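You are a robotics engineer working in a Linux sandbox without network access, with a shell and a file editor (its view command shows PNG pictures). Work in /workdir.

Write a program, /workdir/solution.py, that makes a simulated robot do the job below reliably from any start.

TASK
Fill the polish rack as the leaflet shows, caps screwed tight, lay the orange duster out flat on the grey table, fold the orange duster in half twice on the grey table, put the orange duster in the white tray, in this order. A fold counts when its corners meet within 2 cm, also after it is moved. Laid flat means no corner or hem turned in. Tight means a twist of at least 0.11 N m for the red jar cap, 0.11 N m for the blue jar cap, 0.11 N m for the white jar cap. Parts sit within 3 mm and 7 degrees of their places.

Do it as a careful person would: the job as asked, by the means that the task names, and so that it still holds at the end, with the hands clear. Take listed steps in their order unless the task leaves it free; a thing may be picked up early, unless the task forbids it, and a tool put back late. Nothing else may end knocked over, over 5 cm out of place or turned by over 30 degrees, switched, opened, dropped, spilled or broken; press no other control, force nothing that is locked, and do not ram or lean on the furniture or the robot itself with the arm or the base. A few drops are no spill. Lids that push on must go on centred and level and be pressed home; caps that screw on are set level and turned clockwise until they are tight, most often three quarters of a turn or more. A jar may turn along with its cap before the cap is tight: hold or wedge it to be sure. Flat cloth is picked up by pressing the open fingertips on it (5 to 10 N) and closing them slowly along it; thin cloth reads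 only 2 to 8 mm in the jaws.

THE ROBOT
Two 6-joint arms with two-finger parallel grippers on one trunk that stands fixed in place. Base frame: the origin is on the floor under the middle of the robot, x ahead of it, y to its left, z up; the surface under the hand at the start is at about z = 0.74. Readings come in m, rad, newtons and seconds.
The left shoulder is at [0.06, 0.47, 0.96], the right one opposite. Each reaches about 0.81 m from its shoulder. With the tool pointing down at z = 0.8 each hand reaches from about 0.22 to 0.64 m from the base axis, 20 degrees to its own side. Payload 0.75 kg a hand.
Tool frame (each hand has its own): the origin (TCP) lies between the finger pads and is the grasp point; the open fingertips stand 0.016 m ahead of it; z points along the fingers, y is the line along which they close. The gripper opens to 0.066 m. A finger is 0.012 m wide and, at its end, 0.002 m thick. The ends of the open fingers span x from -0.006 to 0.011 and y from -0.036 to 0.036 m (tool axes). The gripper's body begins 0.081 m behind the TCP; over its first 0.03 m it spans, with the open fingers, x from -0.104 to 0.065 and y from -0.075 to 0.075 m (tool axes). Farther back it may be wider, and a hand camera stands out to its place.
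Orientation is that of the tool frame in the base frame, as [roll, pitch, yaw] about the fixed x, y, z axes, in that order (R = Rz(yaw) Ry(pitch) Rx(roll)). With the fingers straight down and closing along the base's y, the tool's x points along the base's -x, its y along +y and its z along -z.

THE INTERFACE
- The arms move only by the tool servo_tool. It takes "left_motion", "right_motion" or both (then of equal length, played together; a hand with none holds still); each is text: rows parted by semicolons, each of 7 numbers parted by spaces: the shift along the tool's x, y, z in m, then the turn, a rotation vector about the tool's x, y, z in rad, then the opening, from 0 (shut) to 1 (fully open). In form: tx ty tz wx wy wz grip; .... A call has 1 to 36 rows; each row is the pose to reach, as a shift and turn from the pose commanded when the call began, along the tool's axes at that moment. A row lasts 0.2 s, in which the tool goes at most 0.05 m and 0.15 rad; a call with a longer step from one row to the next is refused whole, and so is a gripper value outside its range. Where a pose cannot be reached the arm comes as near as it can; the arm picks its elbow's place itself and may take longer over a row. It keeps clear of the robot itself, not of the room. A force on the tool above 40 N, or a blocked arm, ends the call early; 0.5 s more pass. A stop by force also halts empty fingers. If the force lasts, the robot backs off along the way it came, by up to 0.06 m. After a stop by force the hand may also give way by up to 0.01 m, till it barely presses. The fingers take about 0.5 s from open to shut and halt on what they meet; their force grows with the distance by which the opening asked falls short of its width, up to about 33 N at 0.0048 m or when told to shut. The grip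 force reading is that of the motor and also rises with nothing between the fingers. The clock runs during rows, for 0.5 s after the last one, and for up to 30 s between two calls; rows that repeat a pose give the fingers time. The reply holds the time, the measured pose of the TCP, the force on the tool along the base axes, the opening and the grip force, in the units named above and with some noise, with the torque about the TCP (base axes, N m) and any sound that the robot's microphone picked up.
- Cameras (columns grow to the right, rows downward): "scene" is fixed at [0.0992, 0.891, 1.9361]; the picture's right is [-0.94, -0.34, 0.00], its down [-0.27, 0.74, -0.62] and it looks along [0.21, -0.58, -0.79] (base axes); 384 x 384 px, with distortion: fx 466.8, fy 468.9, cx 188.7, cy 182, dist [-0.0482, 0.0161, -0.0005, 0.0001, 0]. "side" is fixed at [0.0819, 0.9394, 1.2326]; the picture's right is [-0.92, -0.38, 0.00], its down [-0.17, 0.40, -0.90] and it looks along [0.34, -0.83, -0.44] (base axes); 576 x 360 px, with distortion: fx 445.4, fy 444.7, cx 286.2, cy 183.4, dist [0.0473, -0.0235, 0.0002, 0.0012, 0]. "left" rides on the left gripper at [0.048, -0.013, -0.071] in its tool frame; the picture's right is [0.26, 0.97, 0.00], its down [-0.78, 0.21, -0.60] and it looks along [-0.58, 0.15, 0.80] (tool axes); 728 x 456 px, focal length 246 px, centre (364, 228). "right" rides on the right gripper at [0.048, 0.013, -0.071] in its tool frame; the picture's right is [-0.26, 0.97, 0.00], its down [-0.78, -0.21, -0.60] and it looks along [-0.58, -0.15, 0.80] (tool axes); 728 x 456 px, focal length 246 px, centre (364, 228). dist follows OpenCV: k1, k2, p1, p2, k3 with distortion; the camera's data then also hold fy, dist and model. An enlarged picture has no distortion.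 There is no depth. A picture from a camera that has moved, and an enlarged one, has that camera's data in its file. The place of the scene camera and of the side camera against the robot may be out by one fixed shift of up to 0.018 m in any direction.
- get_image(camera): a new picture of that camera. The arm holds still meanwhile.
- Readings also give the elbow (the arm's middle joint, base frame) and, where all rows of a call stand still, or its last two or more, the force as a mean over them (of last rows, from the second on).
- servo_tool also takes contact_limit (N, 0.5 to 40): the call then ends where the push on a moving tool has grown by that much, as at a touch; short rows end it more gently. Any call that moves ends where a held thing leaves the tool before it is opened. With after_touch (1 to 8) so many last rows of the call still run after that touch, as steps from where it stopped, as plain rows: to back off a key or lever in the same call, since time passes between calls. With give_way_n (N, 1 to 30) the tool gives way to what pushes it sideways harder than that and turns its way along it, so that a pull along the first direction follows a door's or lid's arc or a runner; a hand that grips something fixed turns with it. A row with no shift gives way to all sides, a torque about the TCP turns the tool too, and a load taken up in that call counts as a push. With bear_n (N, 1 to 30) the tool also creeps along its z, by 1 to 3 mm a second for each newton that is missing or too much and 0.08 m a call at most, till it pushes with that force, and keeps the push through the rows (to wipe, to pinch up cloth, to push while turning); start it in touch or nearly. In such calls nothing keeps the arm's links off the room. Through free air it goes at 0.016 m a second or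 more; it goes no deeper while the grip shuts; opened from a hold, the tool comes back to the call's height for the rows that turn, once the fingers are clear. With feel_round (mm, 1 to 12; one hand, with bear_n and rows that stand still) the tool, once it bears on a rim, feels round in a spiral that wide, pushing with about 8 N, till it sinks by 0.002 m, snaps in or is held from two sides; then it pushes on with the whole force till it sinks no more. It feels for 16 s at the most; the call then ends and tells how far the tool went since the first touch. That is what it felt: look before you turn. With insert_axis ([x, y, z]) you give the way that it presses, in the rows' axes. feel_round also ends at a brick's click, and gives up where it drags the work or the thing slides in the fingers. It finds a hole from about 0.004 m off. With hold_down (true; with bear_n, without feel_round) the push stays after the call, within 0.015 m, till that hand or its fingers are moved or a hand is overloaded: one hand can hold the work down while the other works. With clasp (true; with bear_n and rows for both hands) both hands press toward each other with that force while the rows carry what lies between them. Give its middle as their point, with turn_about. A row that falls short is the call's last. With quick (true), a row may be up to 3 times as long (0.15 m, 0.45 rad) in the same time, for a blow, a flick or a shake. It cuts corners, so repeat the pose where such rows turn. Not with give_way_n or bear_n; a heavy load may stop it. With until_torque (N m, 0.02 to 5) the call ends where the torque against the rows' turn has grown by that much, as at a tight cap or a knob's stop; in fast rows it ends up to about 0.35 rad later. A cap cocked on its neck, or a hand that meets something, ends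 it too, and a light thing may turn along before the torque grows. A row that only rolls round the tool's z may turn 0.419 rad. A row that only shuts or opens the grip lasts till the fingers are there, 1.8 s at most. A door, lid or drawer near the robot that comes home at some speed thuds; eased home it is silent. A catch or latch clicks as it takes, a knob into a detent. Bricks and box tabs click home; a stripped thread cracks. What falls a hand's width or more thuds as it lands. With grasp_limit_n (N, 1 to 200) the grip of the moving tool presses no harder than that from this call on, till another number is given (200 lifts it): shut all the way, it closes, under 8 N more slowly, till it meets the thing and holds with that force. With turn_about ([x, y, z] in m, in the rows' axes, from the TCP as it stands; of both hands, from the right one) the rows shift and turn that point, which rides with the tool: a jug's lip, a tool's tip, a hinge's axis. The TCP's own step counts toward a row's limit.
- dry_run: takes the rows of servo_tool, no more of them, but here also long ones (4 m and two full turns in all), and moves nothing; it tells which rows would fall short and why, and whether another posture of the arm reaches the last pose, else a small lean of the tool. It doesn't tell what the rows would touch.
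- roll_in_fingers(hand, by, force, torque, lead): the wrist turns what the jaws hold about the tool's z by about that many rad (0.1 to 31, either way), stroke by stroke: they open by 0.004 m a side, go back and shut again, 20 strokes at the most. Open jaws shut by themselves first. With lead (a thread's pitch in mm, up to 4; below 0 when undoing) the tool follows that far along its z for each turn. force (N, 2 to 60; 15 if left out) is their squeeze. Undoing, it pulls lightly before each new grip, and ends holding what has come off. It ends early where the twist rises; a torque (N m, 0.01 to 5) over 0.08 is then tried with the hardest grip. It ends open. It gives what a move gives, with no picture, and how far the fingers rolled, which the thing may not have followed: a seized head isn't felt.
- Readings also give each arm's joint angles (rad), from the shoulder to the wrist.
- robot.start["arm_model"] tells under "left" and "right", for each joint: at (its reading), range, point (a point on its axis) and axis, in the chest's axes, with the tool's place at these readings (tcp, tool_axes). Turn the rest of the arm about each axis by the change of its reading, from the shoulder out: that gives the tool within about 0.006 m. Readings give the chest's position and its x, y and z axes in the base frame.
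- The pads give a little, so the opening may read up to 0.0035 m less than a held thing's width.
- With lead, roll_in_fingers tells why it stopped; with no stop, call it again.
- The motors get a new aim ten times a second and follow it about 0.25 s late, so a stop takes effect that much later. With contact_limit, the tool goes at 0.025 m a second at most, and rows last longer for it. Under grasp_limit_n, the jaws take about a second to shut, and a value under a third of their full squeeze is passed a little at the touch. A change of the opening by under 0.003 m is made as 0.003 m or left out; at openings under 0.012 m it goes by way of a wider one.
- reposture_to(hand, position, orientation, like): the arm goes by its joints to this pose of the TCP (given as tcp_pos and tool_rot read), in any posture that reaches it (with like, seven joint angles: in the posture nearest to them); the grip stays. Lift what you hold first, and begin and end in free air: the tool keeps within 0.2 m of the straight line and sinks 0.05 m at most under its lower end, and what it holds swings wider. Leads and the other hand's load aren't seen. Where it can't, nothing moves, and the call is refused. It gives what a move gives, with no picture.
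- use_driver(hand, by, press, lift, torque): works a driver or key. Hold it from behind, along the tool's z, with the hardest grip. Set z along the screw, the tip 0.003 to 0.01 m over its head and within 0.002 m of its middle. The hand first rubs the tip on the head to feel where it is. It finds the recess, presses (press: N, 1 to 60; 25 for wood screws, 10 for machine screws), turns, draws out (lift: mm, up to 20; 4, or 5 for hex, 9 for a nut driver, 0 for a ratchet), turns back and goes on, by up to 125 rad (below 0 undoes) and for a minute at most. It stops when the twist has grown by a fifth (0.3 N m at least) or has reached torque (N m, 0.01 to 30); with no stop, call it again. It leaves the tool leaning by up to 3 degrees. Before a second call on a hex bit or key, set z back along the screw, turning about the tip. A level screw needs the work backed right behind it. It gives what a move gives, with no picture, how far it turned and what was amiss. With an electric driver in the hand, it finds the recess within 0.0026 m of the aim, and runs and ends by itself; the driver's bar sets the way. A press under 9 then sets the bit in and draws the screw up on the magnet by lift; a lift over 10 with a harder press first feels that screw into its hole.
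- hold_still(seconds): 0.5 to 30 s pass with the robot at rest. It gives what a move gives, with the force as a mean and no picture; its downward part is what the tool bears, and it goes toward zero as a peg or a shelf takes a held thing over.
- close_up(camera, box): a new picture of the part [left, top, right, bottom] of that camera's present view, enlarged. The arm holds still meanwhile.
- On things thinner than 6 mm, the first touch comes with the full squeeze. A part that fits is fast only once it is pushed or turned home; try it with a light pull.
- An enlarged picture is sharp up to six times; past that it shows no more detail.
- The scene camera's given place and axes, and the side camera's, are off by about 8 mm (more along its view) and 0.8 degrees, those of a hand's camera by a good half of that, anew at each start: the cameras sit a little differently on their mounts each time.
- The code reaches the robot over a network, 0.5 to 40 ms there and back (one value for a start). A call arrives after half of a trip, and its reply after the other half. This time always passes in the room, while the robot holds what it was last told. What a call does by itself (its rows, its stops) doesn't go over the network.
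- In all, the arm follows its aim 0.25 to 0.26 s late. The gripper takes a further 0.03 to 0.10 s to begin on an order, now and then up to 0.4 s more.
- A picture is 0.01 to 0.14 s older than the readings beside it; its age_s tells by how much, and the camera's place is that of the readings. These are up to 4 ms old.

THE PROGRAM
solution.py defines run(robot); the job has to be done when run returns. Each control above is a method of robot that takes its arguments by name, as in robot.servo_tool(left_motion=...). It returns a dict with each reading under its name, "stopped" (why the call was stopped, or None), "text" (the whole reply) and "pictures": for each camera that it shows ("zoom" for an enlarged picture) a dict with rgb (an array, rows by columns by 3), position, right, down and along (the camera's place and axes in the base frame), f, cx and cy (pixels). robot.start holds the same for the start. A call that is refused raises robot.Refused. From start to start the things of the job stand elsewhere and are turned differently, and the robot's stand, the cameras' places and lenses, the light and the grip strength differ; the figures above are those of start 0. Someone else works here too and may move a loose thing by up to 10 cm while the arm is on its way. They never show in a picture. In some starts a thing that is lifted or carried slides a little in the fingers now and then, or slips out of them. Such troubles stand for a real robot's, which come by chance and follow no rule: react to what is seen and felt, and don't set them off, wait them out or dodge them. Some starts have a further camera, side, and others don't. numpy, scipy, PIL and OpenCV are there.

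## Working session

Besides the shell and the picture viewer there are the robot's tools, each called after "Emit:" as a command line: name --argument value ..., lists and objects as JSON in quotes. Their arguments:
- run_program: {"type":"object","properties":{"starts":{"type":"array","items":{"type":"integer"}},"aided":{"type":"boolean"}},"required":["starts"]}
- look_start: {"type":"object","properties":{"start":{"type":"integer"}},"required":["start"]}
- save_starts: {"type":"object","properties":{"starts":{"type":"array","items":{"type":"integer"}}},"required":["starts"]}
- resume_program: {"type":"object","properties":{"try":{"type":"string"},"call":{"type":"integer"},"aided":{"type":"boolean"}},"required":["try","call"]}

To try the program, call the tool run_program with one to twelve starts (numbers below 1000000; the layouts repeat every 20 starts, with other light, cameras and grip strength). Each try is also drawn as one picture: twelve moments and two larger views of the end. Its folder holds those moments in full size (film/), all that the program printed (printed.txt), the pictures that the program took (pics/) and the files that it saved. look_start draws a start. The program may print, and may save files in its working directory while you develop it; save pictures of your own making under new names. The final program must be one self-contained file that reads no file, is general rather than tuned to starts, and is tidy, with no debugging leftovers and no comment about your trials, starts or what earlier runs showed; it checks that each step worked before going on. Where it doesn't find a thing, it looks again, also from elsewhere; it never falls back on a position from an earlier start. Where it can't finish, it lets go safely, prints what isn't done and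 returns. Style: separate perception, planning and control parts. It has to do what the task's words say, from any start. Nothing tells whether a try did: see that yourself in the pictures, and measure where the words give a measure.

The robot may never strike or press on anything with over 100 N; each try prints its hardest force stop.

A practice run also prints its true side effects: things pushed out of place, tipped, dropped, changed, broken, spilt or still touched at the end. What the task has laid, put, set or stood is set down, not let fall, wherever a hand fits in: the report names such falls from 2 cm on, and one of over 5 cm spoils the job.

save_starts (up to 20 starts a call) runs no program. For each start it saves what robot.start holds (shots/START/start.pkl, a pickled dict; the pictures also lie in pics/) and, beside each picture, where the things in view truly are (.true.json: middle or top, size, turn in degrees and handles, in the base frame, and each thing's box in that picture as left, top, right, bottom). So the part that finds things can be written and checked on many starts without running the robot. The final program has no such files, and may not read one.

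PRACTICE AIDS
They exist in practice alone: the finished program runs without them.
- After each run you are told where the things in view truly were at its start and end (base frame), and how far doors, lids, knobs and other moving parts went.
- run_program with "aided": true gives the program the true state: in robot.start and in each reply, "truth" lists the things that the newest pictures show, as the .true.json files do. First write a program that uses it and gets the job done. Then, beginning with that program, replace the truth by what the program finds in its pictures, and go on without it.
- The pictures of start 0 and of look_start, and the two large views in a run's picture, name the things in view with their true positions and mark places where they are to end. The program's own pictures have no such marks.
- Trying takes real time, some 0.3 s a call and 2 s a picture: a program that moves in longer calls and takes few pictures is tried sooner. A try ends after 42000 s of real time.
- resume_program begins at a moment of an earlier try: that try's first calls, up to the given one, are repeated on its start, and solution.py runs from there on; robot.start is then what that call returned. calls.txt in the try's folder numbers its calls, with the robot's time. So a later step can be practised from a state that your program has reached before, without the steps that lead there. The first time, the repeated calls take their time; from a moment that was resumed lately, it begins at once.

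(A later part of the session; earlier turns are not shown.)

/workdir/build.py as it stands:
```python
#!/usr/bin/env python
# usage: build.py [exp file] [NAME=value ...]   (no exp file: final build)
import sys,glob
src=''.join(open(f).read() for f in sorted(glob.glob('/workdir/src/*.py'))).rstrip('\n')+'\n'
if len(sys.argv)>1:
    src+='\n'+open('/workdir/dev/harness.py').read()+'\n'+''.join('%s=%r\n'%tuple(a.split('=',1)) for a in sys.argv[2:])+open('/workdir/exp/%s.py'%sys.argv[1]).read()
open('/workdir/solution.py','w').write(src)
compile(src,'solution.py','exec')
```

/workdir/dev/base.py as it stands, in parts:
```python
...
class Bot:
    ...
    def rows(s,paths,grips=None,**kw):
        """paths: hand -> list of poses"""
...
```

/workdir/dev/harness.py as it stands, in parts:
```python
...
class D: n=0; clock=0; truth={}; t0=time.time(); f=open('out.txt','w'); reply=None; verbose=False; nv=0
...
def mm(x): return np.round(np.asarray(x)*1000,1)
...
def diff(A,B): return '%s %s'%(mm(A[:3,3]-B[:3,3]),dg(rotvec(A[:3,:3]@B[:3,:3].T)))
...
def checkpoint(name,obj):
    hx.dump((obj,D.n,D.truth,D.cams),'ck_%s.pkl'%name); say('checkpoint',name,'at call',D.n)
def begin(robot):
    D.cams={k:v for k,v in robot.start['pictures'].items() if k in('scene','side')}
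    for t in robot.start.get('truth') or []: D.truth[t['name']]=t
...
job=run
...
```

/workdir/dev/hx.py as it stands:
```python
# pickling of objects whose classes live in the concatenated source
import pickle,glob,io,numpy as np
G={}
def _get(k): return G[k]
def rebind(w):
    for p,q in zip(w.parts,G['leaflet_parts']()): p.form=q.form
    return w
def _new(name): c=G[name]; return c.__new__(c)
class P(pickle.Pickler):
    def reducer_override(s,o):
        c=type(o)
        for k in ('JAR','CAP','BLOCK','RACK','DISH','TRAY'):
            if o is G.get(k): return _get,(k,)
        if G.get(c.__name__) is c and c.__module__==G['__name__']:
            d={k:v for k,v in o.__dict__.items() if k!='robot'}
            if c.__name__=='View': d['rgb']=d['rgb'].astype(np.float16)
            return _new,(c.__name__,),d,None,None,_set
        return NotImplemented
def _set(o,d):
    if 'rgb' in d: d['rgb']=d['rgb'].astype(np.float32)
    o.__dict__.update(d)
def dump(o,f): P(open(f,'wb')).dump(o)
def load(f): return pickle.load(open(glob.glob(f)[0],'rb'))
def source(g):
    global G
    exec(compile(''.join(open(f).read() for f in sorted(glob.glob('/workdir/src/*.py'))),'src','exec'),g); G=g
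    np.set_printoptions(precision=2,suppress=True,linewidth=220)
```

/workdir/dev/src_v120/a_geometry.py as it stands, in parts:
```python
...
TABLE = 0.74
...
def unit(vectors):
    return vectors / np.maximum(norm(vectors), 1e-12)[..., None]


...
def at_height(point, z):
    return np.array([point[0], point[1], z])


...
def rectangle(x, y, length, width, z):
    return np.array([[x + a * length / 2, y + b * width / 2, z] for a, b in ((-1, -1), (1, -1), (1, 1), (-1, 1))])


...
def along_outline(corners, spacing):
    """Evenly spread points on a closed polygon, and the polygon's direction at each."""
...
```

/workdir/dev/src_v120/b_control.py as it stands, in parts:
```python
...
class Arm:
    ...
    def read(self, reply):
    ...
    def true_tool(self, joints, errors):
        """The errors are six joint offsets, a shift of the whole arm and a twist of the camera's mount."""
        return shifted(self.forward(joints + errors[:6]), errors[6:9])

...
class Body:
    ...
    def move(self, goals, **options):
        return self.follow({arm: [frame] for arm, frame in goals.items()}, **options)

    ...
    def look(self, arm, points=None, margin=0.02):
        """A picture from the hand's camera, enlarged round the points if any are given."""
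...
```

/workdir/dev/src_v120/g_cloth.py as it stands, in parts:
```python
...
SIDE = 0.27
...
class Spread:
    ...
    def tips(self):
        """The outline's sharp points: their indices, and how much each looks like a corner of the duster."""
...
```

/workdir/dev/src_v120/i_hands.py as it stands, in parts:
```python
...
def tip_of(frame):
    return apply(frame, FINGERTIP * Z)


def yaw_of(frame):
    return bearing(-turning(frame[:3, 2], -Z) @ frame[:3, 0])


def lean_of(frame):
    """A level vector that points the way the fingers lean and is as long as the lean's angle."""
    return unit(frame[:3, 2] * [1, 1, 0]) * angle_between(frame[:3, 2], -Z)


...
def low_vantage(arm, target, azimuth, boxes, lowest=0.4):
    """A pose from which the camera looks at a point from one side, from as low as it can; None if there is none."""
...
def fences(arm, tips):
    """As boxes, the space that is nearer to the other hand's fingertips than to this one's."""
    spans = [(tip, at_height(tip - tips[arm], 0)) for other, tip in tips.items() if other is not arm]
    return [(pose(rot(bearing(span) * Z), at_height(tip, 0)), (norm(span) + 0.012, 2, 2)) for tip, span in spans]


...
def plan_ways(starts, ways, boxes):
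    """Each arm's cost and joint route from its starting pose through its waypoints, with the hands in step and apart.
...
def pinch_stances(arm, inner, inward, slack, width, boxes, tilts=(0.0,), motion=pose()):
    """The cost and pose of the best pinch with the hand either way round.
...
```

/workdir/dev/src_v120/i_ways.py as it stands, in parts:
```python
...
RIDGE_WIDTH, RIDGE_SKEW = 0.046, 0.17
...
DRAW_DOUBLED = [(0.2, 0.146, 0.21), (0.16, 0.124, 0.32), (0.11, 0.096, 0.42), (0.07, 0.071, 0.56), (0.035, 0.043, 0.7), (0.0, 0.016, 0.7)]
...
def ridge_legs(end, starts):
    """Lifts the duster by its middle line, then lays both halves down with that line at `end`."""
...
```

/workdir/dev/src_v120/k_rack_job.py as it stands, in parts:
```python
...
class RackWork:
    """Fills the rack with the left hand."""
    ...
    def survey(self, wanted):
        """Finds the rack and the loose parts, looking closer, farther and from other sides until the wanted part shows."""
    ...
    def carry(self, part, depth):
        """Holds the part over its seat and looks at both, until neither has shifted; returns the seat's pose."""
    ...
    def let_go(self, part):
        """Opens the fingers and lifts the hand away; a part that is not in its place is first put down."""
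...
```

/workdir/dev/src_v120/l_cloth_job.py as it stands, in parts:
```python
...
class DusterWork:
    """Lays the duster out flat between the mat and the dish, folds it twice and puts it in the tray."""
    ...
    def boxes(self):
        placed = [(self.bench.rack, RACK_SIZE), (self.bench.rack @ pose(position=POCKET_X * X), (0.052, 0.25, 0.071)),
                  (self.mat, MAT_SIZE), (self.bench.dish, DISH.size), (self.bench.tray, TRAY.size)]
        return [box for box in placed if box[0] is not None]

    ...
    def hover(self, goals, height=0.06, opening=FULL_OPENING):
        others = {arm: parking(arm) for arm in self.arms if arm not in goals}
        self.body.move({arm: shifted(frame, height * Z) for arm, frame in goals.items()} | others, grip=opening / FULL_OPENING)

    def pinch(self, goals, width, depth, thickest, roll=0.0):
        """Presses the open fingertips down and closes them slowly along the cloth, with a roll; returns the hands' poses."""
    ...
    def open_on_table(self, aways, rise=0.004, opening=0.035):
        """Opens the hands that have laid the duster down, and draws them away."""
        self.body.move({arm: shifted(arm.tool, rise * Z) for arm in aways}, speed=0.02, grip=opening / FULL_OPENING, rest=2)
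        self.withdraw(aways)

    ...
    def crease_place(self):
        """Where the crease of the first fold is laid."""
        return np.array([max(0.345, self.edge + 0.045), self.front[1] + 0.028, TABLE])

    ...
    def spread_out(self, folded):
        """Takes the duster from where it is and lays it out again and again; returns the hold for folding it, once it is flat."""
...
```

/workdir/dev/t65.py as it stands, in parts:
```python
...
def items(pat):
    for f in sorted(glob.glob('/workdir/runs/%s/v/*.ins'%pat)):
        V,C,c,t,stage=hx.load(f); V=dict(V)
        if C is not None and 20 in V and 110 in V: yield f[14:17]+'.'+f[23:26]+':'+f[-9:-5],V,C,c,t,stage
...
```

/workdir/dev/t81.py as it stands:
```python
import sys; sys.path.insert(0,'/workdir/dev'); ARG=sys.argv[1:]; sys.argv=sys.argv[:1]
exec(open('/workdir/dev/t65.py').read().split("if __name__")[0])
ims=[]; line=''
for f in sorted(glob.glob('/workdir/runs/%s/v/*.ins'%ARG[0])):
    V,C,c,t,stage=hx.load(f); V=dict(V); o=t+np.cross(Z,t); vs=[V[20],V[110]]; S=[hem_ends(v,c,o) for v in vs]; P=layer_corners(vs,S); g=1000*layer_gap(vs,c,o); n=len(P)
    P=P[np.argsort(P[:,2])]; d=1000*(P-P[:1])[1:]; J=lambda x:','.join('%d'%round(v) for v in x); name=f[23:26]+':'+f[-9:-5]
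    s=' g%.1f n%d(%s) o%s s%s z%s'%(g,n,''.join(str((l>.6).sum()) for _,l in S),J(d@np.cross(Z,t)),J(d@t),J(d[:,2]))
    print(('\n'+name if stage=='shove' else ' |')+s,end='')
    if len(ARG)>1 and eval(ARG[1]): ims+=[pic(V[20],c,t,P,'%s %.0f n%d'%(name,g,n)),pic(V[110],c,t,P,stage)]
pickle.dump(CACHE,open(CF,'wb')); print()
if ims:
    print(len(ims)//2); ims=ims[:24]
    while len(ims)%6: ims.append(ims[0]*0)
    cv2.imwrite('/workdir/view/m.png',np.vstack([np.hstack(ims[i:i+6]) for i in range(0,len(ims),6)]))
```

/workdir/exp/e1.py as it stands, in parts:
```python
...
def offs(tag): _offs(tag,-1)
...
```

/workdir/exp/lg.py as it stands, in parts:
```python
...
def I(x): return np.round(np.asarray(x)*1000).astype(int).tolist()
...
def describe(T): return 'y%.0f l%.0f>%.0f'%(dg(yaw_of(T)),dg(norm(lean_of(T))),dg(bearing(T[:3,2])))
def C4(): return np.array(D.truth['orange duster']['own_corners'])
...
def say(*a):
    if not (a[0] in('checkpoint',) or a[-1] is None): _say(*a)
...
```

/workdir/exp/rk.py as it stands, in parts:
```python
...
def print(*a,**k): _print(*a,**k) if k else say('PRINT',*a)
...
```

```bash
cd /workdir && cat > dev/t84.py <<'E'
import sys; sys.path.insert(0,'/workdir/dev'); from t52 import *
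R=[r for r in rows(sys.argv[1]) if 'tow' in r and offs(r['shove'])[2]<.025]
L=[]
for r in R:
    a,b=offs(r['shove']),offs(r['tow']); ds=np.diff(np.r_[0,b[1]-a[1]]); do=np.diff(np.r_[0,b[0]-a[0]])
    L.append((ds[2],'%s ds%s do%s s34 %s z%s op %s %s'%(r['start'],I(ds),I(do),I(a[1][1]-a[1][2]),I(a[3]),r['end_tow'][0][2],r['end_tow'][0][0])))
for _,l in sorted(L): print(l)
E
python dev/t84.py 116 | tr -s ' '
```

```text
608 ds -6 5 -8 do 0 0 2 s34 4 z 5 13 22 op 8.4 y-8 l43>82
603 ds -1 -8 -8 do 2 2 4 s34 4 z 6 17 25 op 5.8 y-6 l44>50
619 ds -5 6 -7 do 1 -1 -1 s34 3 z 5 9 25 op 7.8 y-8 l44>82
606 ds -6 3 -7 do 1 1 4 s34 7 z 5 19 22 op 8.3 y-7 l41>71
619 ds-13 1 -6 do 3 2 2 s34 17 z 4 11 18 op 8.5 y-7 l44>84
617 ds -4 1 -6 do 1 1 2 s34 4 z 5 11 23 op 8.0 y-9 l43>81
608 ds -4 1 -6 do 0 1 2 s34 3 z 5 22 28 op 8.4 y-7 l43>82
608 ds -8 1 -6 do 0 3 3 s34 10 z 6 15 23 op 8.4 y-6 l43>84
603 ds -7 -4 -5 do 2 3 6 s34 14 z 6 13 26 op 8.2 y-10 l42>53
617 ds -9 -2 -4 do 2 3 1 s34 9 z 4 15 21 op 7.8 y-6 l43>85
618 ds -9 1 -4 do 2 -2 0 s34 8 z 3 11 23 op 8.1 y-7 l44>76
618 ds -6 0 -3 do 2 0 -1 s34 2 z 6 12 18 op 8.7 y-7 l44>77
618 ds -8 -77 -3 do -1 -3 0 s34 3 z 5 15 25 op 5.8 y-7 l44>76
611 ds -6 1 -3 do -1 1 3 s34 6 z 6 12 18 op 8.0 y-6 l41>69
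617 ds-10 -4 -2 do 4 0 -2 s34 12 z 1 18 19 op 8.3 y-9 l43>82
603 ds -4 1 -2 do 2 -2 -3 s34 6 z 0 9 23 op 7.8 y-9 l38>50
613 ds-11 2 -1 do 2 0 -1 s34 5 z 7 11 23 op 8.9 y-7 l41>70
618 ds -4 0 -1 do 1 -2 0 s34 5 z 10 12 24 op 8.1 y-7 l44>76
600 ds -5 1 -1 do 0 2 1 s34 14 z 3 22 25 op 8.0 y-7 l43>83
613 ds -2 -1 0 do 2 -1 1 s34 4 z 4 9 22 op 7.0 y-8 l41>69
614 ds -6 -4 0 do 2 -2 -3 s34 14 z 0 16 22 op 8.4 y-6 l43>84
606 ds -7 2 0 do 0 1 -1 s34 9 z 4 17 20 op 8.3 y-9 l40>73
611 ds-16 0 1 do 2 1 0 s34 7 z 3 8 22 op 8.2 y-8 l41>69
600 ds -9 1 1 do 3 -1 1 s34 11 z 3 12 25 op 8.0 y-8 l43>81
603 ds -6 1 1 do 1 1 0 s34 5 z 5 19 19 op 8.5 y-7 l44>51
611 ds-11 0 1 do 3 0 1 s34 4 z 3 18 21 op 8.0 y-10 l41>67
606 ds-10 3 2 do 3 -1 -1 s34 4 z 0 5 23 op 8.5 y-7 l41>71
604 ds -4 -7 2 do 2 0 -1 s34 9 z 4 10 29 op 8.3 y-8 l44>77
600 ds -8 0 2 do 1 0 -1 s34 4 z 3 12 23 op 8.0 y-9 l43>81
604 ds -5 2 2 do 1 0 -1 s34 5 z 4 12 18 op 8.4 y-8 l43>81
604 ds -6 -3 3 do 1 2 -1 s34 5 z 2 14 19 op 8.5 y-10 l43>80
618 ds -4 -3 3 do 1 0 -1 s34 4 z 9 17 25 op 9.6 y-6 l40>76
609 ds -6 -3 3 do 0 1 -2 s34 5 z 2 12 27 op 8.0 y-7 l43>63
604 ds -8 -2 3 do 0 0 -2 s34 3 z 7 12 23 op 8.4 y-8 l43>81
614 ds -6 -4 3 do 1 0 -5 s34 7 z 3 13 23 op 8.1 y-10 l43>80
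613 ds -6 1 3 do 2 0 0 s34 4 z 5 12 22 op 7.9 y-10 l45>72
609 ds -6 9 3 do -1 -2 -2 s34 -3 z 5 20 24 op 8.8 y-9 l37>65
613 ds -5 -1 3 do 1 0 -1 s34 7 z 5 13 18 op 10.0 y-6 l41>71
618 ds-11 -5 4 do 3 1 -4 s34 5 z 0 15 19 op 9.9 y-7 l40>75
617 ds -6 -4 4 do 3 -2 -1 s34 5 z 0 16 22 op 7.8 y-9 l43>82
613 ds -7 -3 4 do 2 0 -3 s34 6 z 3 9 22 op 7.9 y-10 l42>68
619 ds-10 -1 4 do 1 -2 -1 s34 7 z 3 17 26 op 8.0 y-7 l43>83
617 ds -4 -1 5 do 1 -1 -3 s34 3 z 4 15 20 op 7.6 y-10 l43>81
614 ds -7 -5 5 do 1 0 -3 s34 3 z 2 18 22 op 8.1 y-9 l43>80
608 ds -8 0 5 do 0 0 -3 s34 3 z 13 20 27 op 8.4 y-10 l44>80
614 ds -4 -3 5 do 2 0 -1 s34 3 z 2 17 20 op 7.8 y-10 l43>80
617 ds -7 -1 5 do 1 1 -2 s34 3 z 3 14 28 op 7.8 y-6 l43>84
619 ds -6 -2 5 do 0 0 -3 s34 3 z 5 14 22 op 8.3 y-6 l43>85
614 ds -5 -5 6 do 0 2 -3 s34 6 z 5 11 27 op 8.1 y-6 l43>85
608 ds -6 4 6 do 1 -1 -3 s34 8 z 9 14 25 op 8.4 y-9 l43>80
606 ds -8 -1 6 do 1 -1 -4 s34 4 z 4 8 17 op 8.3 y-8 l40>74
609 ds-23 1 6 do 4 -1 -2 s34 0 z 5 13 29 op 8.3 y-8 l37>65
600 ds-11 -7 7 do 4 1 -2 s34 2 z 0 16 23 op 8.0 y-8 l43>82
600 ds -7 0 7 do 3 -1 -4 s34 5 z 0 10 19 op 7.8 y-6 l43>84
613 ds -7 1 8 do -1 0 -1 s34 8 z 4 20 20 op 8.5 y-11 l40>72
600 ds -7 3 8 do 3 -1 -5 s34 6 z 4 12 20 op 8.3 y-6 l43>84
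603 ds -9 4 9 do 3 0 -2 s34 5 z 2 15 21 op 8.2 y-9 l38>49
```

```bash
cd /workdir && cat dev/harness.py | cut -c1-260
```

```text
import sys,time,os; sys.path.insert(0,'/workdir/dev')
import hx; hx.G=globals()
np.set_printoptions(precision=1,suppress=True,linewidth=220)
class D: n=0; clock=0; truth={}; t0=time.time(); f=open('out.txt','w'); reply=None; verbose=False; nv=0
def say(*a): print('[%d %.0fs/%.0f]'%(D.n,D.clock,time.time()-D.t0),*a,file=D.f,flush=True)
def mm(x): return np.round(np.asarray(x)*1000,1)
def dg(x): return np.round(np.degrees(x),1)
def diff(A,B): return '%s %s'%(mm(A[:3,3]-B[:3,3]),dg(rotvec(A[:3,:3]@B[:3,:3].T)))
_call=Body.call
def call(s,control,**kw):
    D.n+=1; r=_call(s,control,**kw); D.clock=r.get('clock',D.clock)
    if 'left_tcp_pos' in r: D.reply=r
    for t in r.get('truth') or []: D.truth[t['name']]=t
    short=[k for k in r if 'short' in k]
    if r.get('stopped') or short or D.verbose: say('  call',control,{k:v for k,v in kw.items() if 'motion' not in k},r.get('stopped'),[(k,r[k]) for k in short])
    return r
Body.call=call
_play=Body.play
def play(s,routes,*a,**k):
    before={arm:(arm.joints.copy(),arm.lag.copy(),D.n) for arm in routes}; r=_play(s,routes,*a,**k)
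    with open('moves.txt','a') as f:
        for arm,route in routes.items():
            if not r and not k.get('pressing') and D.n==before[arm][2]+1: print(int(arm.sense),*np.round(np.r_[before[arm][0],before[arm][1],route[-1],arm.joints,arm.lag,k.get('rest',0),len(route)],5),file=f)
    return r
Body.play=play
_look=Body.look
os.makedirs('v',exist_ok=True)
def look(s,*a,**k):
    v=_look(s,*a,**k); v.n=D.n; hx.dump(v,'v/%04d.pkl'%D.n); return v
Body.look=look
def snap(body,cam='scene',at=None,rad=.25):
    """dev picture from a fixed camera"""
    p=D.cams.get(cam) or D.cams['scene']; cam=cam if cam in D.cams else 'scene'
    if at is None: r=body.call('get_image',camera=cam); im=r['pictures'][cam]['rgb']
    else:
        d=np.array(at)-p['position']; z=d@p['along']; c=np.array([p['f']*(d@p['right'])/z+p['cx'],p['f']*(d@p['down'])/z+p['cy']]); q=p['f']*rad/z; H,W=p['rgb'].shape[:2]
        try: r=body.call('close_up',camera=cam,box=[int(x) for x in (max(0,c[0]-q),max(0,c[1]-q*H/W),min(W,c[0]+q),min(H,c[1]+q*H/W))]); im=r['pictures']['zoom']['rgb']
        except Setback: return
    cv2.imwrite('v/%04d.png'%D.n,im[...,::-1])
def checkpoint(name,obj):
    hx.dump((obj,D.n,D.truth,D.cams),'ck_%s.pkl'%name); say('checkpoint',name,'at call',D.n)
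def begin(robot):
    D.cams={k:v for k,v in robot.start['pictures'].items() if k in('scene','side')}
    for t in robot.start.get('truth') or []: D.truth[t['name']]=t
def restore(robot,run,name):
    obj,D.n,D.truth,D.cams=hx.load('/workdir/runs/%s*/ck_%s.pkl'%(run,name)); obj.body.robot=robot
    for a in obj.body.arms: a.friction=getattr(a,'friction',FRICTION); a.reversals=getattr(a,'reversals',np.zeros(6))
    return obj
def watch(name,show,owner=None):
    f=getattr(owner,name) if owner else globals()[name]
    def g(*a,**k):
        try: r=f(*a,**k)
        except Setback as e: say(name,'Setback',e); raise
        say(name,show(r,*a,**k)); return r
    if owner: setattr(owner,name,g)
    else: globals()[name]=g
def cloth_truth():
    d=D.truth.get('orange duster',{}); return (mm(d.get('own_corners',0)).astype(int).tolist(),'top',d.get('top_z'),'open',d.get('lies_open'))
def chart_png(views,sp=None,lo=(.22,-.3),hi=(.75,.35),z=TABLE+.004,marks=()):
    ch=Chart(lo,hi,z,.001); im=np.zeros(ch.points.shape,np.float32)
    for v in views[::-1]: s=v.sees(ch.points); im[s]=(v.colours(ch.points)/v.white()*170)[s]
    im=np.clip(im,0,255).astype(np.uint8)
    if sp is not None: cv2.polylines(im,[ch.cells(sp.outline).astype(np.int32)],True,(0,255,0))
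    for c in D.truth.get('orange duster',{}).get('own_corners',[]): cv2.circle(im,tuple(int(x) for x in ch.cells(c)),3,(0,0,255),-1)
    for c in marks: cv2.circle(im,tuple(int(x) for x in ch.cells(c)),4,(255,0,255),-1)
    cv2.imwrite('v/%04dc.png'%D.n,im.transpose(1,0,2)[::-1,::-1,::-1])
job=run
def run(robot):
    import traceback
    try: main(robot)
    except BaseException as e: say('EXC',repr(e)[:300],[(f.name,f.lineno) for f in traceback.extract_tb(e.__traceback__) if f.name not in('g','run','call','play')][-5:])
def part_truth(name):
    return [t for k,t in D.truth.items() if k.split()[0]==name.split()[0] and ('jar' in k or 'block' in k)][0]
def seat_error(p):
    t=part_truth(p.name); r=D.truth['beech polish rack']; c=apply(inv(rack_pose(*r['centre'][:2],np.radians(r['yaw']+90))),t['centre'])
    return mm(c-[POCKET_X,POCKETS[p.pocket],RACK_FLOOR+p.form.size[2]/2]),t['yaw']-r['yaw'],t['tilt'],{k:v for k,v in t.items() if k not in('name','box','centre','size','yaw','tilt','foot_top_z')},r['centre'][:2],r['yaw']
```

```bash
cd /workdir && cat > exp/w1.py <<'E'
# no rack; several lay profiles for the first fold within one hold
exec(open('/workdir/exp/lg.py').read())
MINUTES=25
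RackWork.fill=lambda w:None
DusterWork.put_back=lambda w:None
BASE=list(DRAW_DOUBLED)
def LR(w):
    w.body.look(w.right); C=C4()[D.order]; return 'L',I(C[1]-C[0]),'R',I(C[2]-C[3]),'depth',I([C[0,0]-tip_of(w.left.tool)[0],C[3,0]-tip_of(w.right.tool)[0]]),[float(mm(a.opening)) for a in w.arms]
PROF=dict(A=[.21,.32,.42,.56,.7,.7],B=[.7]*6,C=[1.1,1.1,1.1,1.0,.9,.7],D=[-.2,-.2,0,.2,.5,.7])
def again(w):
    for attempt in range(2):
        hold=w.spread_out(attempt>0); D.stage='f1'; w.order=D.order; w.sp=hold; checkpoint('flat%d'%D.n,w)
        try:
            st=w.pinch(hold,RIDGE_WIDTH,.005,.012,-RIDGE_SKEW); lift,lay=ridge_legs(w.crease_place(),st); w.carry([lift],.1); say('hang',*LR(w))
            for k,name in enumerate('ACBDAC' if attempt else 'CABDC'):
                way={a:[(p,y,l*X+.3*a.sense*Y) for (p,y,_),l in zip(lay[a],PROF[name])] for a in lay}
                if k:
                    w.carry([{a:[(lay[a][-1][0]+[x,0,z],lay[a][0][1],l*X+.3*a.sense*Y) for x,z,l in((.02,.06,.4),(.09,.125,.2),(.2,.15,.2))] for a in lay}],.1); say(' hang',*LR(w)[:4])
                w.carry([{a:[(way[a][0][0]+.016*Z,*way[a][0][1:])] for a in way},{a:way[a][:3] for a in way}],.1); mid=[describe(a.tool) for a in w.arms]; m=LR(w)[:4]
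                w.carry([{a:way[a][3:] for a in way}],.1); say(name,mid,*m,'|',*LR(w))
            w.open_on_table({arm:-X for arm in hold}); w.survey(along_outline(rectangle(w.crease_place()[0]+SIDE/4,w.crease_place()[1],.18,.3,TABLE),.05)[0],TABLE+.008)
            C=C4()[D.order]
            for c,az in((C[3],-np.pi/2),):
                with contextlib.suppress(Setback):
                    t=at_height(c-.07*X,TABLE+.006); f=low_vantage(w.right,t,az,w.boxes(),.35)
                    if f is not None: w.hover({w.right:f}); w.body.move({w.right:f},rest=2); v=w.body.look(w.right,t+rectangle(0,0,.15,.02,.008),.005); cv2.imwrite('side%d.png'%attempt,v.rgb[...,::-1]); w.hover({w.right:f})
        except Setback as e: say('FAIL',D.stage,e); w.let_go()
    return True
DusterWork.fold_and_put_away=again
def main(robot):
    begin(robot)
    try: job(robot)
    except Cap: say('cap')
E
./build.py w1 && sync
```

```text
(no output)
```

Emit:
run_program --starts '[621,624,631]' --aided true

```text
start 621: the program ran to its end; ended at 790 s after 370 calls; force stops 0; side effects: none; picture: runs/121_start621/film.png
truly, at the start (base frame, m): coarse compound jar middle [0.435, 0.398, 0.773], turned -90.0 degrees; fine compound jar middle [0.435, 0.336, 0.773], turned -90.0 degrees; finish compound jar middle [0.373, 0.519, 0.769], turned 89.0 degrees; rough sanding block middle [0.4, 0.243, 0.774], turned -90.0 degrees; smooth sanding block middle [0.4, 0.289, 0.774], turned -90.0 degrees; red jar cap middle [0.365, 0.336, 0.753], turned 90.0 degrees; blue jar cap middle [0.452, 0.461, 0.753], turned -164.0 degrees; white jar cap middle [0.365, 0.398, 0.753], turned 90.0 degrees; orange duster middle [0.371, -0.273, 0.764], its own corners [[0.386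, -0.255, 0.747], [0.439, -0.339, 0.75], [0.423, -0.242, 0.789], [0.288, -0.155, 0.782]], 31% lying open; grey table top [0.598, 0.045, 0.74], turned -90.0 degrees; linen tray top [0.649, -0.305, 0.744], turned -82.0 degrees; hard rubber board middle [0.46, 0.355, 0.743], turned -90.0 degrees; beech polish rack middle [0.53, 0.355, 0.759], turned -90.0 degrees; blue dish middle [0.398, -0.282, 0.755], turned -95.0 degrees
truly, at the end (base frame, m): coarse compound jar middle [0.435, 0.398, 0.773], turned -90.0 degrees; fine compound jar middle [0.435, 0.336, 0.773], turned -90.0 degrees; finish compound jar middle [0.373, 0.519, 0.769], turned 89.0 degrees; rough sanding block middle [0.4, 0.243, 0.774], turned -90.0 degrees; smooth sanding block middle [0.4, 0.289, 0.774], turned -90.0 degrees; red jar cap middle [0.365, 0.336, 0.753], turned 90.0 degrees; blue jar cap middle [0.452, 0.461, 0.753], turned -164.0 degrees; white jar cap middle [0.365, 0.398, 0.753], turned 90.0 degrees; orange duster middle [0.4, 0.035, 0.747], its own corners [[0.458, 0.173, 0.743], [0.465, 0.173, 0.745], [0.463, -0.102, 0.748], [0.46, -0.102, 0.743]], 51% lying open; grey table top [0.598, 0.045, 0.74], turned -90.0 degrees; linen tray top [0.649, -0.305, 0.744], turned -82.0 degrees; hard rubber board middle [0.46, 0.355, 0.743], turned -90.0 degrees; blue dish middle [0.376, -0.307, 0.755], turned -92.0 degrees; beech polish rack middle [0.53, 0.355, 0.759], turned -90.0 degrees
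[ WARN:0@887.215] global loadsave.cpp:1063 imwrite_ Unsupported depth image for selected encoder is fallbacked to CV_8U.

start 624: the program ran to its end; ended at 755 s after 350 calls; force stops 0; side effects: duster is still touched; picture: runs/121_start624/film.png
truly, at the start (base frame, m): coarse compound jar middle [0.435, 0.298, 0.773], turned -90.0 degrees; fine compound jar middle [0.435, 0.236, 0.773], turned -90.0 degrees; finish compound jar middle [0.307, 0.325, 0.77], turned 62.0 degrees; rough sanding block middle [0.4, 0.143, 0.774], turned -90.0 degrees; smooth sanding block middle [0.4, 0.189, 0.774], turned -90.0 degrees; red jar cap middle [0.365, 0.236, 0.753], turned 90.0 degrees; blue jar cap middle [0.444, 0.403, 0.753], turned -163.0 degrees; white jar cap middle [0.365, 0.298, 0.753], turned 90.0 degrees; orange duster middle [0.369, -0.39, 0.764], its own corners [[0.382, -0.372, 0.747], [0.442, -0.451, 0.75], [0.418, -0.355, 0.789], [0.276, -0.28, 0.782]], 32% lying open; grey table top [0.598, -0.055, 0.74], turned -90.0 degrees; linen tray top [0.653, -0.408, 0.744], turned -96.0 degrees; blue dish middle [0.397, -0.397, 0.755], turned -90.0 degrees; hard rubber board middle [0.46, 0.255, 0.743], turned -90.0 degrees; beech polish rack middle [0.53, 0.255, 0.759], turned -90.0 degrees
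truly, at the end (base frame, m): coarse compound jar middle [0.435, 0.298, 0.773], turned -90.0 degrees; fine compound jar middle [0.435, 0.236, 0.773], turned -90.0 degrees; finish compound jar middle [0.307, 0.325, 0.77], turned 62.0 degrees; rough sanding block middle [0.4, 0.143, 0.774], turned -90.0 degrees; smooth sanding block middle [0.4, 0.189, 0.774], turned -90.0 degrees; red jar cap middle [0.365, 0.236, 0.753], turned 90.0 degrees; blue jar cap middle [0.444, 0.403, 0.753], turned -163.0 degrees; white jar cap middle [0.365, 0.298, 0.753], turned 90.0 degrees; orange duster middle [0.429, -0.081, 0.744], its own corners [[0.547, 0.063, 0.743], [0.567, -0.208, 0.743], [0.344, -0.223, 0.76], [0.343, 0.047, 0.761]], 85% lying open; grey table top [0.598, -0.055, 0.74], turned -90.0 degrees; linen tray top [0.653, -0.408, 0.744], turned -96.0 degrees; beech polish rack middle [0.53, 0.255, 0.759], turned -90.0 degrees; hard rubber board middle [0.46, 0.255, 0.743], turned -90.0 degrees; white tray middle [0.653, -0.408, 0.752], turned -96.0 degrees; blue dish middle [0.397, -0.397, 0.755], turned -90.0 degrees; polish leaflet middle [0.825, -0.055, 0.873], turned -90.0 degrees
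[ WARN:0@757.041] global loadsave.cpp:1063 imwrite_ Unsupported depth image for selected encoder is fallbacked to CV_8U.

start 631: the program ran to its end; ended at 822 s after 392 calls; force stops 0; side effects: wash tub was pushed out of place; picture: runs/121_start631/film.png
truly, at the start (base frame, m): coarse compound jar middle [0.485, 0.348, 0.773], turned -90.0 degrees; fine compound jar middle [0.485, 0.286, 0.773], turned -90.0 degrees; finish compound jar middle [0.356, 0.437, 0.77], turned 83.0 degrees; rough sanding block middle [0.45, 0.193, 0.774], turned -90.0 degrees; smooth sanding block middle [0.45, 0.239, 0.774], turned -90.0 degrees; red jar cap middle [0.415, 0.286, 0.753], turned 90.0 degrees; blue jar cap middle [0.415, 0.41, 0.753], turned 90.0 degrees; white jar cap middle [0.415, 0.348, 0.753], turned 90.0 degrees; orange duster middle [0.405, -0.29, 0.764], its own corners [[0.418, -0.272, 0.747], [0.478, -0.351, 0.75], [0.454, -0.255, 0.789], [0.313, -0.179, 0.782]], 32% lying open; grey table top [0.648, -0.005, 0.74], turned -90.0 degrees; linen tray top [0.695, -0.361, 0.744], turned -99.0 degrees; blue dish middle [0.432, -0.297, 0.755], turned -90.0 degrees; hard rubber board middle [0.51, 0.305, 0.743], turned -90.0 degrees; beech polish rack middle [0.58, 0.305, 0.759], turned -90.0 degrees; white tray middle [0.695, -0.361, 0.752], turned -99.0 degrees
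truly, at the end (base frame, m): coarse compound jar middle [0.485, 0.348, 0.773], turned -90.0 degrees; fine compound jar middle [0.485, 0.286, 0.773], turned -90.0 degrees; finish compound jar middle [0.356, 0.437, 0.77], turned 83.0 degrees; rough sanding block middle [0.45, 0.193, 0.774], turned -90.0 degrees; smooth sanding block middle [0.45, 0.239, 0.774], turned -90.0 degrees; red jar cap middle [0.415, 0.286, 0.753], turned 90.0 degrees; blue jar cap middle [0.415, 0.41, 0.753], turned 90.0 degrees; white jar cap middle [0.415, 0.348, 0.753], turned 90.0 degrees; orange duster middle [0.404, -0.01, 0.747], its own corners [[0.459, 0.138, 0.749], [0.473, 0.115, 0.743], [0.456, -0.158, 0.743], [0.468, -0.137, 0.745]], 53% lying open; grey table top [0.648, -0.005, 0.74], turned -90.0 degrees; linen tray top [0.695, -0.361, 0.744], turned -99.0 degrees; blue dish middle [0.432, -0.357, 0.755], turned -89.0 degrees
[ WARN:0@895.998] global loadsave.cpp:1063 imwrite_ Unsupported depth image for selected encoder is fallbacked to CV_8U.
```

```bash
cd /workdir && for s in 621 624 631; do echo == $s; grep -v "survey ('spread\|make_room\|slide" runs/121_start$s/out.txt | sed 's/^\[\([0-9]*\) [^]]*\]/\1/; s/[][,'"'"']//g' | awk '/hang L/{p=1} p' | cut -c1-150; done; ls runs/121_start621/*.png; python - <<'E'
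import cv2,glob,numpy as np
ims=[cv2.imread(f) for f in sorted(glob.glob('/workdir/runs/121_*/side*.png'))]
while len(ims)%2: ims.append(ims[0]*0)
cv2.imwrite('/workdir/view/m.png',np.vstack([np.hstack(ims[i:i+2]) for i in range(0,len(ims),2)]))
E
```

```text
== 621
176 hang L 23 -7 4 R 25 -1 2 depth 21 0 4.1 3.8
181 C y90 l33>-14 y90 l66>15 L 12 -1 0 R 15 -3 -3 | L 12 -2 2 R 2 -2 6 depth 111 115 4.1 3.8
183  hang L 22 -7 2 R 38 2 5
188 A y90 l23>-49 y91 l30>36 L 17 -16 0 R 24 2 -4 | L 10 2 3 R 10 3 4 depth 113 110 4.1 3.8
190  hang L 17 -8 2 R 27 1 3
195 B y90 l33>-14 y90 l38>19 L 13 0 0 R 12 1 1 | L 11 -2 2 R 6 3 6 depth 113 114 4.1 3.8
197  hang L 15 -8 2 R 40 1 6
202 D y90 l18>-76 y90 l22>78 L 19 -4 0 R 20 -1 0 | L 12 2 0 R 11 0 5 depth 110 108 4.1 3.8
204  hang L 21 -7 1 R 33 0 4
209 C y90 l32>-14 y90 l66>15 L 7 -8 0 R 11 -1 -2 | L 11 -3 0 R 3 -1 6 depth 111 116 4.1 3.8
216 survey (f1 a0.51 L 11 -3 0 R 2 -1 6)
233   call servo_tool {grasp_limit_n: 200} stopped in row 3 (right hand): the held thing left the tool; the commanded pose is now the measured one 
234 pinch 8.1
248 pinch 6.5 7.8
266 pinch 4.6 6.7
282 pinch Setback the left hand has no good hold of the duster
282 PRINT Trying again as the left hand has no good hold of the duster.
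295 pinch 3.0 3.0
312 pinch 4.1 4.3
314 hang L 18 4 10 R 29 1 5 depth 5 -14 4.1 4.1
319 A y90 l23>-48 y90 l30>35 L 8 3 0 R 14 -1 -1 | L 13 1 -1 R 11 -1 3 depth 107 108 3.8 4.1
321  hang L 15 -10 6 R 24 1 5
326 C y90 l33>-14 y90 l67>16 L 5 4 3 R 30 -19 12 | L 4 4 4 R 2 -1 5 depth 116 115 3.8 4.1
328  hang L 12 -12 6 R 38 -11 10
333 B y90 l33>-14 y90 l38>20 L 7 -2 0 R 9 -13 0 | L 11 -2 0 R 3 -1 5 depth 111 114 3.8 3.8
335  hang L 10 -12 6 R 39 -13 12
340 D y90 l18>-75 y90 l22>79 L 20 -8 0 R 11 -4 3 | L 14 -1 0 R 7 -2 5 depth 108 111 3.8 3.8
342  hang L 24 -18 4 R 34 -8 9
347 A y90 l23>-48 y90 l30>35 L 7 -15 0 R 9 -6 1 | L 16 -3 0 R 6 -4 5 depth 105 113 3.8 3.8
349  hang L 23 -18 3 R 32 -10 10
354 C y90 l33>-14 y90 l66>15 L 6 1 0 R 25 -8 3 | L 7 0 2 R 2 0 5 depth 113 115 3.8 3.8
361 survey (f1 a0.51 L 7 0 2 R 3 0 5)
370 PRINT Not done: the coarse jar is not in the rack; the fine jar is not in the rack; the finish jar is not in the rack; the red cap is not in the r
== 624
147 hang L 15 14 4 R 29 7 0 depth -2 -13 4.2 4.2
152 C y-89 l66>-15 y-90 l32>6 L 10 13 10 R 25 14 0 | L -6 13 4 R 35 11 0 depth 127 81 4.2 4.0
154  hang L 21 12 4 R 19 12 1
159 A y-90 l29>-35 y-90 l26>41 L 12 7 0 R 10 9 -1 | L 9 8 5 R 10 9 3 depth 118 112 4.2 4.0
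161  hang L 31 13 2 R 18 15 1
166 B y-90 l40>-26 y-90 l33>14 L 6 10 3 R 13 10 0 | L 4 10 5 R 13 10 0 depth 121 111 4.2 4.0
168  hang L 36 12 2 R 18 17 1
173 D y-90 l22>-78 y-90 l18>76 L 57 12 0 R 25 8 0 | L 41 8 0 R 14 9 -1 depth 82 110 4.2 4.0
175  hang L 32 15 -3 R 10 14 3
180 C y-90 l66>-15 y-90 l32>6 L 22 16 5 R 15 16 0 | L 27 16 5 R 14 14 1 depth 94 110 4.2 4.0
186 survey (f1 a0.51 L 27 15 2 R 13 14 1)
203   call servo_tool {grasp_limit_n: 200} stopped in row 3 (right hand): the held thing left the tool; the commanded pose is now the measured one 
204 pinch 8.4
218 pinch 2.9 3.2
241 pinch 8.2 4.6
242   call servo_tool {} stopped in row 5 (right hand): the held thing left the tool; the commanded pose is now the measured one 
242 PRINT Trying again as the right hand has no good hold of the duster.
261 pinch 2.9 3.2
263   call servo_tool {} stopped in row 3 (left hand): the held thing left the tool; the commanded pose is now the measured one 
263 PRINT Trying again as the left hand has no good hold of the duster.
281 pinch 4.4
297 pinch 4.2 4.0
314 pinch 2.5 2.5
332 pinch 6.9 6.3
350 cap
== 631
197 hang L 7 5 2 R 35 -3 -1 depth 11 -10 4.3 4.0
202 C y-90 l61>-16 y90 l61>16 L -7 3 6 R 17 -6 3 | L -7 5 2 R 3 1 7 depth 125 123 4.0 4.0
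204  hang L 5 9 9 R 14 0 2
209 A y-90 l26>-41 y90 l26>42 L 7 4 1 R 18 1 0 | L 9 4 3 R 15 1 4 depth 119 112 4.0 4.0
211  hang L 4 7 9 R 15 0 1
216 B y-90 l30>-25 y90 l30>25 L 3 4 5 R 17 3 0 | L 2 5 6 R 13 3 6 depth 125 114 4.0 4.0
218  hang L 3 5 9 R 14 1 3
223 D y-90 l22>-78 y90 l22>79 L 10 5 0 R 26 -2 0 | L 12 4 1 R 15 -1 3 depth 114 111 4.0 4.0
225  hang L 2 7 10 R 31 1 3
230 C y-90 l62>-16 y90 l62>16 L -13 6 7 R 10 4 0 | L -12 5 3 R 5 4 7 depth 128 124 4.0 4.0
236 survey (f1 a0.51 L -12 5 4 R 6 4 7)
254   call servo_tool {grasp_limit_n: 200} stopped in row 3 (right hand): the held thing left the tool; the commanded pose is now the measured one 
255 pinch 8.3
268 pinch 8.6 3.2
285 pinch Setback the left hand has no good hold of the duster
285 PRINT Trying again as the left hand has no good hold of the duster.
300 pinch 7.9
317 pinch 2.9 2.9
335 pinch 4.3 4.3
337 hang L 15 33 15 R 7 28 -15 depth -14 11 4.3 4.3
342 A y-90 l27>-40 y90 l26>42 L 19 32 13 R 28 22 0 | L -17 28 6 R 22 22 3 depth 122 105 4.3 4.3
344  hang L 17 30 18 R 8 23 -16
349 C y-90 l62>-16 y90 l62>17 L 14 30 13 R 17 20 0 | L -16 23 7 R 14 18 3 depth 125 107 4.3 4.3
351  hang L 19 31 17 R 8 23 -17
356 B y-90 l38>-20 y90 l34>22 L 12 31 16 R 27 24 0 | L -15 24 7 R 21 23 3 depth 123 106 4.3 4.3
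358  hang L 16 31 16 R 6 22 -17
363 D y-90 l22>-79 y90 l22>77 L 12 36 11 R 21 23 0 | L -15 29 6 R 20 23 1 depth 121 105 4.3 4.3
365  hang L 15 33 16 R 5 25 -18
370 A y-90 l26>-41 y90 l26>41 L -8 26 5 R 21 22 0 | L -16 26 6 R 19 22 1 depth 123 106 4.3 4.3
372  hang L 16 32 17 R 6 24 -17
377 C y-90 l62>-16 y90 l62>16 L 10 30 15 R 16 22 0 | L -15 23 8 R 14 20 2 depth 123 105 4.3 4.3
383 survey (f1 a0.51 L -14 23 6 R 12 21 2)
392 PRINT Not done: the coarse jar is not in the rack; the fine jar is not in the rack; the finish jar is not in the rack; the red cap is not in the r
runs/121_start621/film.png
runs/121_start621/side0.png
runs/121_start621/side1.png
```

View /workdir/view/m.png

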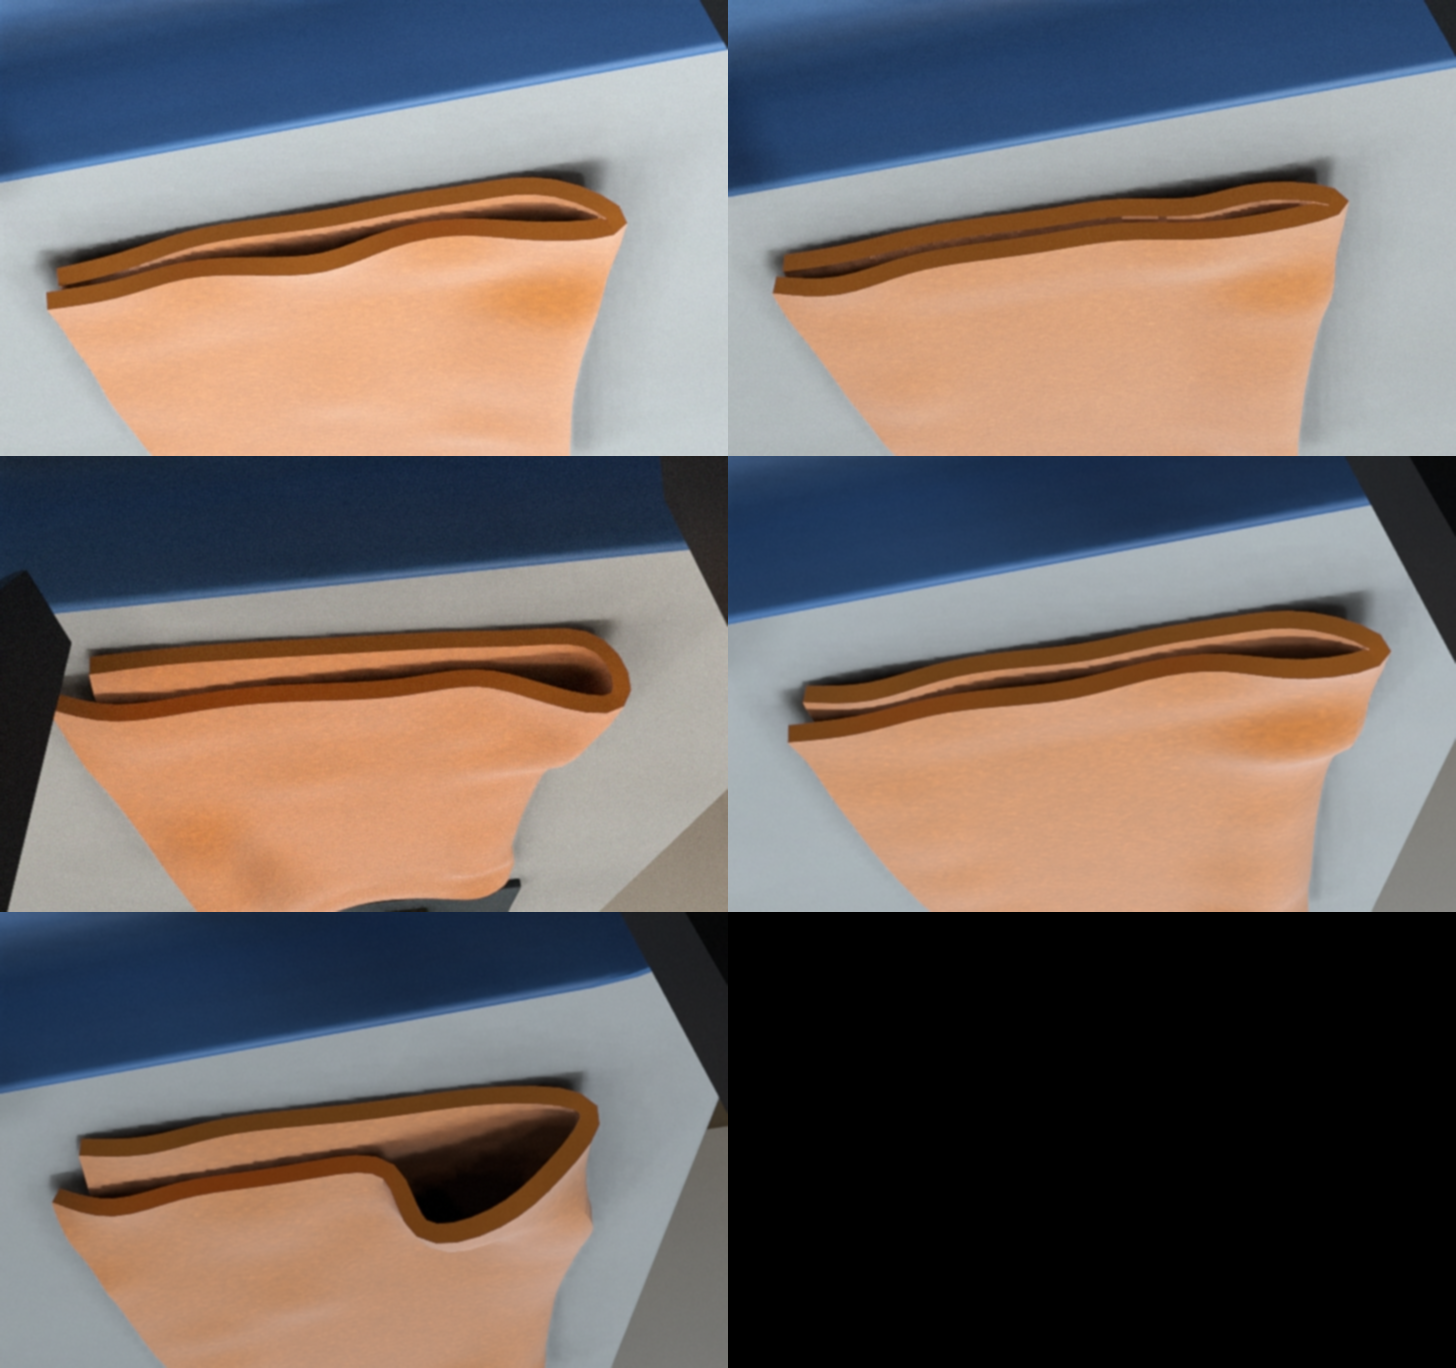

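```bash
cd /workdir; cat > dev/t85.py <<'E'
import sys,glob,pickle; sys.path.insert(0,'/workdir/dev')
import hx; hx.source(globals())
PR=eval(sys.argv[1]); DRAW_DOUBLED=[(x,z,l) for (x,z,_),l in zip(DRAW_DOUBLED,PR)]
for d in sorted(glob.glob('/workdir/runs/116_*')):
    w=hx.load(sorted(glob.glob(d+'/ck_flat*'))[0])[0]; hold=w.sp; tips={a:tip_of(f) for a,f in hold.items()}; c=hold[w.left][:3,1]*[1,1,0]; c=unit(c*np.sign(c[0]))
    opts={a:pinch_stances(a,t+RIDGE_WIDTH/2*c,c,0,RIDGE_WIDTH,w.boxes()+fences(a,tips)) for a,t in tips.items()}; s='%s y%.2f'%(d[-3:],w.front[1])
    for k in range(2):
        st={a:o[k%len(o)][1] for a,o in opts.items()}; ways={a:[p for leg in ridge_legs(w.crease_place(),st) for p in leg[a]] for a in st}
        for a,(cost,route) in plan_ways(st,ways,w.boxes()).items():
            s+=' |%s y%.0f c%.2f+%.2f'%(a.side[0],np.degrees(yaw_of(st[a])),opts[a][k%len(opts[a])][0],.2*cost)
            if route is not None: s+=' l%s q%.1f'%(','.join('%.0f'%(10*lean_of(a.true_tool(q,a.errors))[0]) for q in route[-9::2]),abs(route[:,5]).max())
    print(s)
E
python dev/t85.py "[1.1,1.1,1.1,1.0,.9,.7]"
```

```text
600 y0.01 |l y-105 c0.07+0.21 l9,10,11,10,7 q1.5 |r y-105 c0.19+1.01 l7,6,5,4,3 q2.9 |l y75 c0.12+1.09 l7,6,5,4,3 q2.9 |r y75 c0.04+0.14 l10,11,11,10,7 q1.2
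603 y-0.05 |l y-98 c0.05+0.16 l9,11,11,10,7 q1.4 |r y-98 c0.15+0.86 l8,7,6,5,3 q2.9 |l y82 c0.16+1.09 l7,6,5,4,3 q2.9 |r y82 c0.05+0.17 l9,11,11,10,7 q1.4
604 y-0.10 |l y-99 c0.05+0.12 l10,11,11,10,7 q1.1 |r y-99 c0.15+1.18 l7,6,5,4,3 q2.9 |l y81 c0.16+0.94 l8,7,5,4,3 q2.9 |r y81 c0.05+0.32 l9,10,11,10,7 q1.6
606 y-0.03 |l y-100 c0.06+0.17 l9,11,11,10,7 q1.4 |r y-100 c0.18+1.18 l7,6,5,4,2 q2.9 |l y80 c0.14+1.04 l7,6,5,4,3 q2.9 |r y80 c0.04+0.17 l9,10,11,10,7 q1.4
608 y0.01 |l y-103 c0.07+0.21 l9,10,11,10,7 q1.5 |r y-103 c0.20+1.13 l7,6,5,4,2 q2.9 |l y77 c0.12+1.08 l7,6,5,4,3 q2.9 |r y77 c0.03+0.14 l10,11,11,10,7 q1.3
609 y-0.04 |l y-99 c0.06+0.16 l9,11,11,10,7 q1.4 |r y-99 c0.17+1.10 l7,6,5,4,3 q2.9 |l y81 c0.14+1.05 l7,6,5,4,3 q2.9 |r y81 c0.04+0.18 l9,10,11,10,7 q1.4
611 y-0.04 |l y-94 c0.05+0.17 l9,11,11,10,7 q1.4 |r y-94 c0.15+0.98 l8,6,5,4,3 q2.9 |l y86 c0.16+1.10 l7,6,5,4,3 q2.9 |r y86 c0.05+0.18 l9,11,11,10,7 q1.3
613 y-0.04 |l y-106 c0.06+0.16 l9,11,11,10,7 q1.3 |r y-106 c0.18+1.09 l7,6,5,4,3 q2.9 |l y74 c0.13+1.03 l7,6,5,4,3 q2.9 |r y74 c0.04+0.21 l9,10,11,10,7 q1.4
614 y-0.09 |l y-99 c0.05+0.13 l10,11,11,10,7 q1.2 |r y-99 c0.16+1.27 l7,6,5,4,2 q2.9 |l y81 c0.15+0.98 l7,6,5,4,3 q2.9 |r y81 c0.05+0.27 l9,10,11,10,7 q1.6
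617 y-0.09 |l y-102 c0.05+0.12 l10,11,11,10,7 q1.2 |r y-102 c0.17+1.18 l7,6,5,4,3 q2.9 |l y78 c0.15+0.98 l7,6,5,4,3 q2.9 |r y78 c0.04+0.29 l9,10,11,10,7 q1.7
618 y-0.02 |l y-100 c0.07+0.23 l9,11,11,10,7 q1.3 |r y-100 c0.18+1.19 l7,6,5,4,2 q2.9 |l y80 c0.12+1.01 l8,6,5,4,3 q2.9 |r y80 c0.04+0.17 l9,10,11,10,7 q1.4
619 y0.03 |l y-106 c0.08+0.27 l9,10,11,10,7 q1.6 |r y-106 c0.20+0.85 l8,7,5,4,3 q2.9 |l y74 c0.11+1.16 l7,6,5,4,3 q2.9 |r y74 c0.03+0.13 l10,11,11,10,7 q1.1
```

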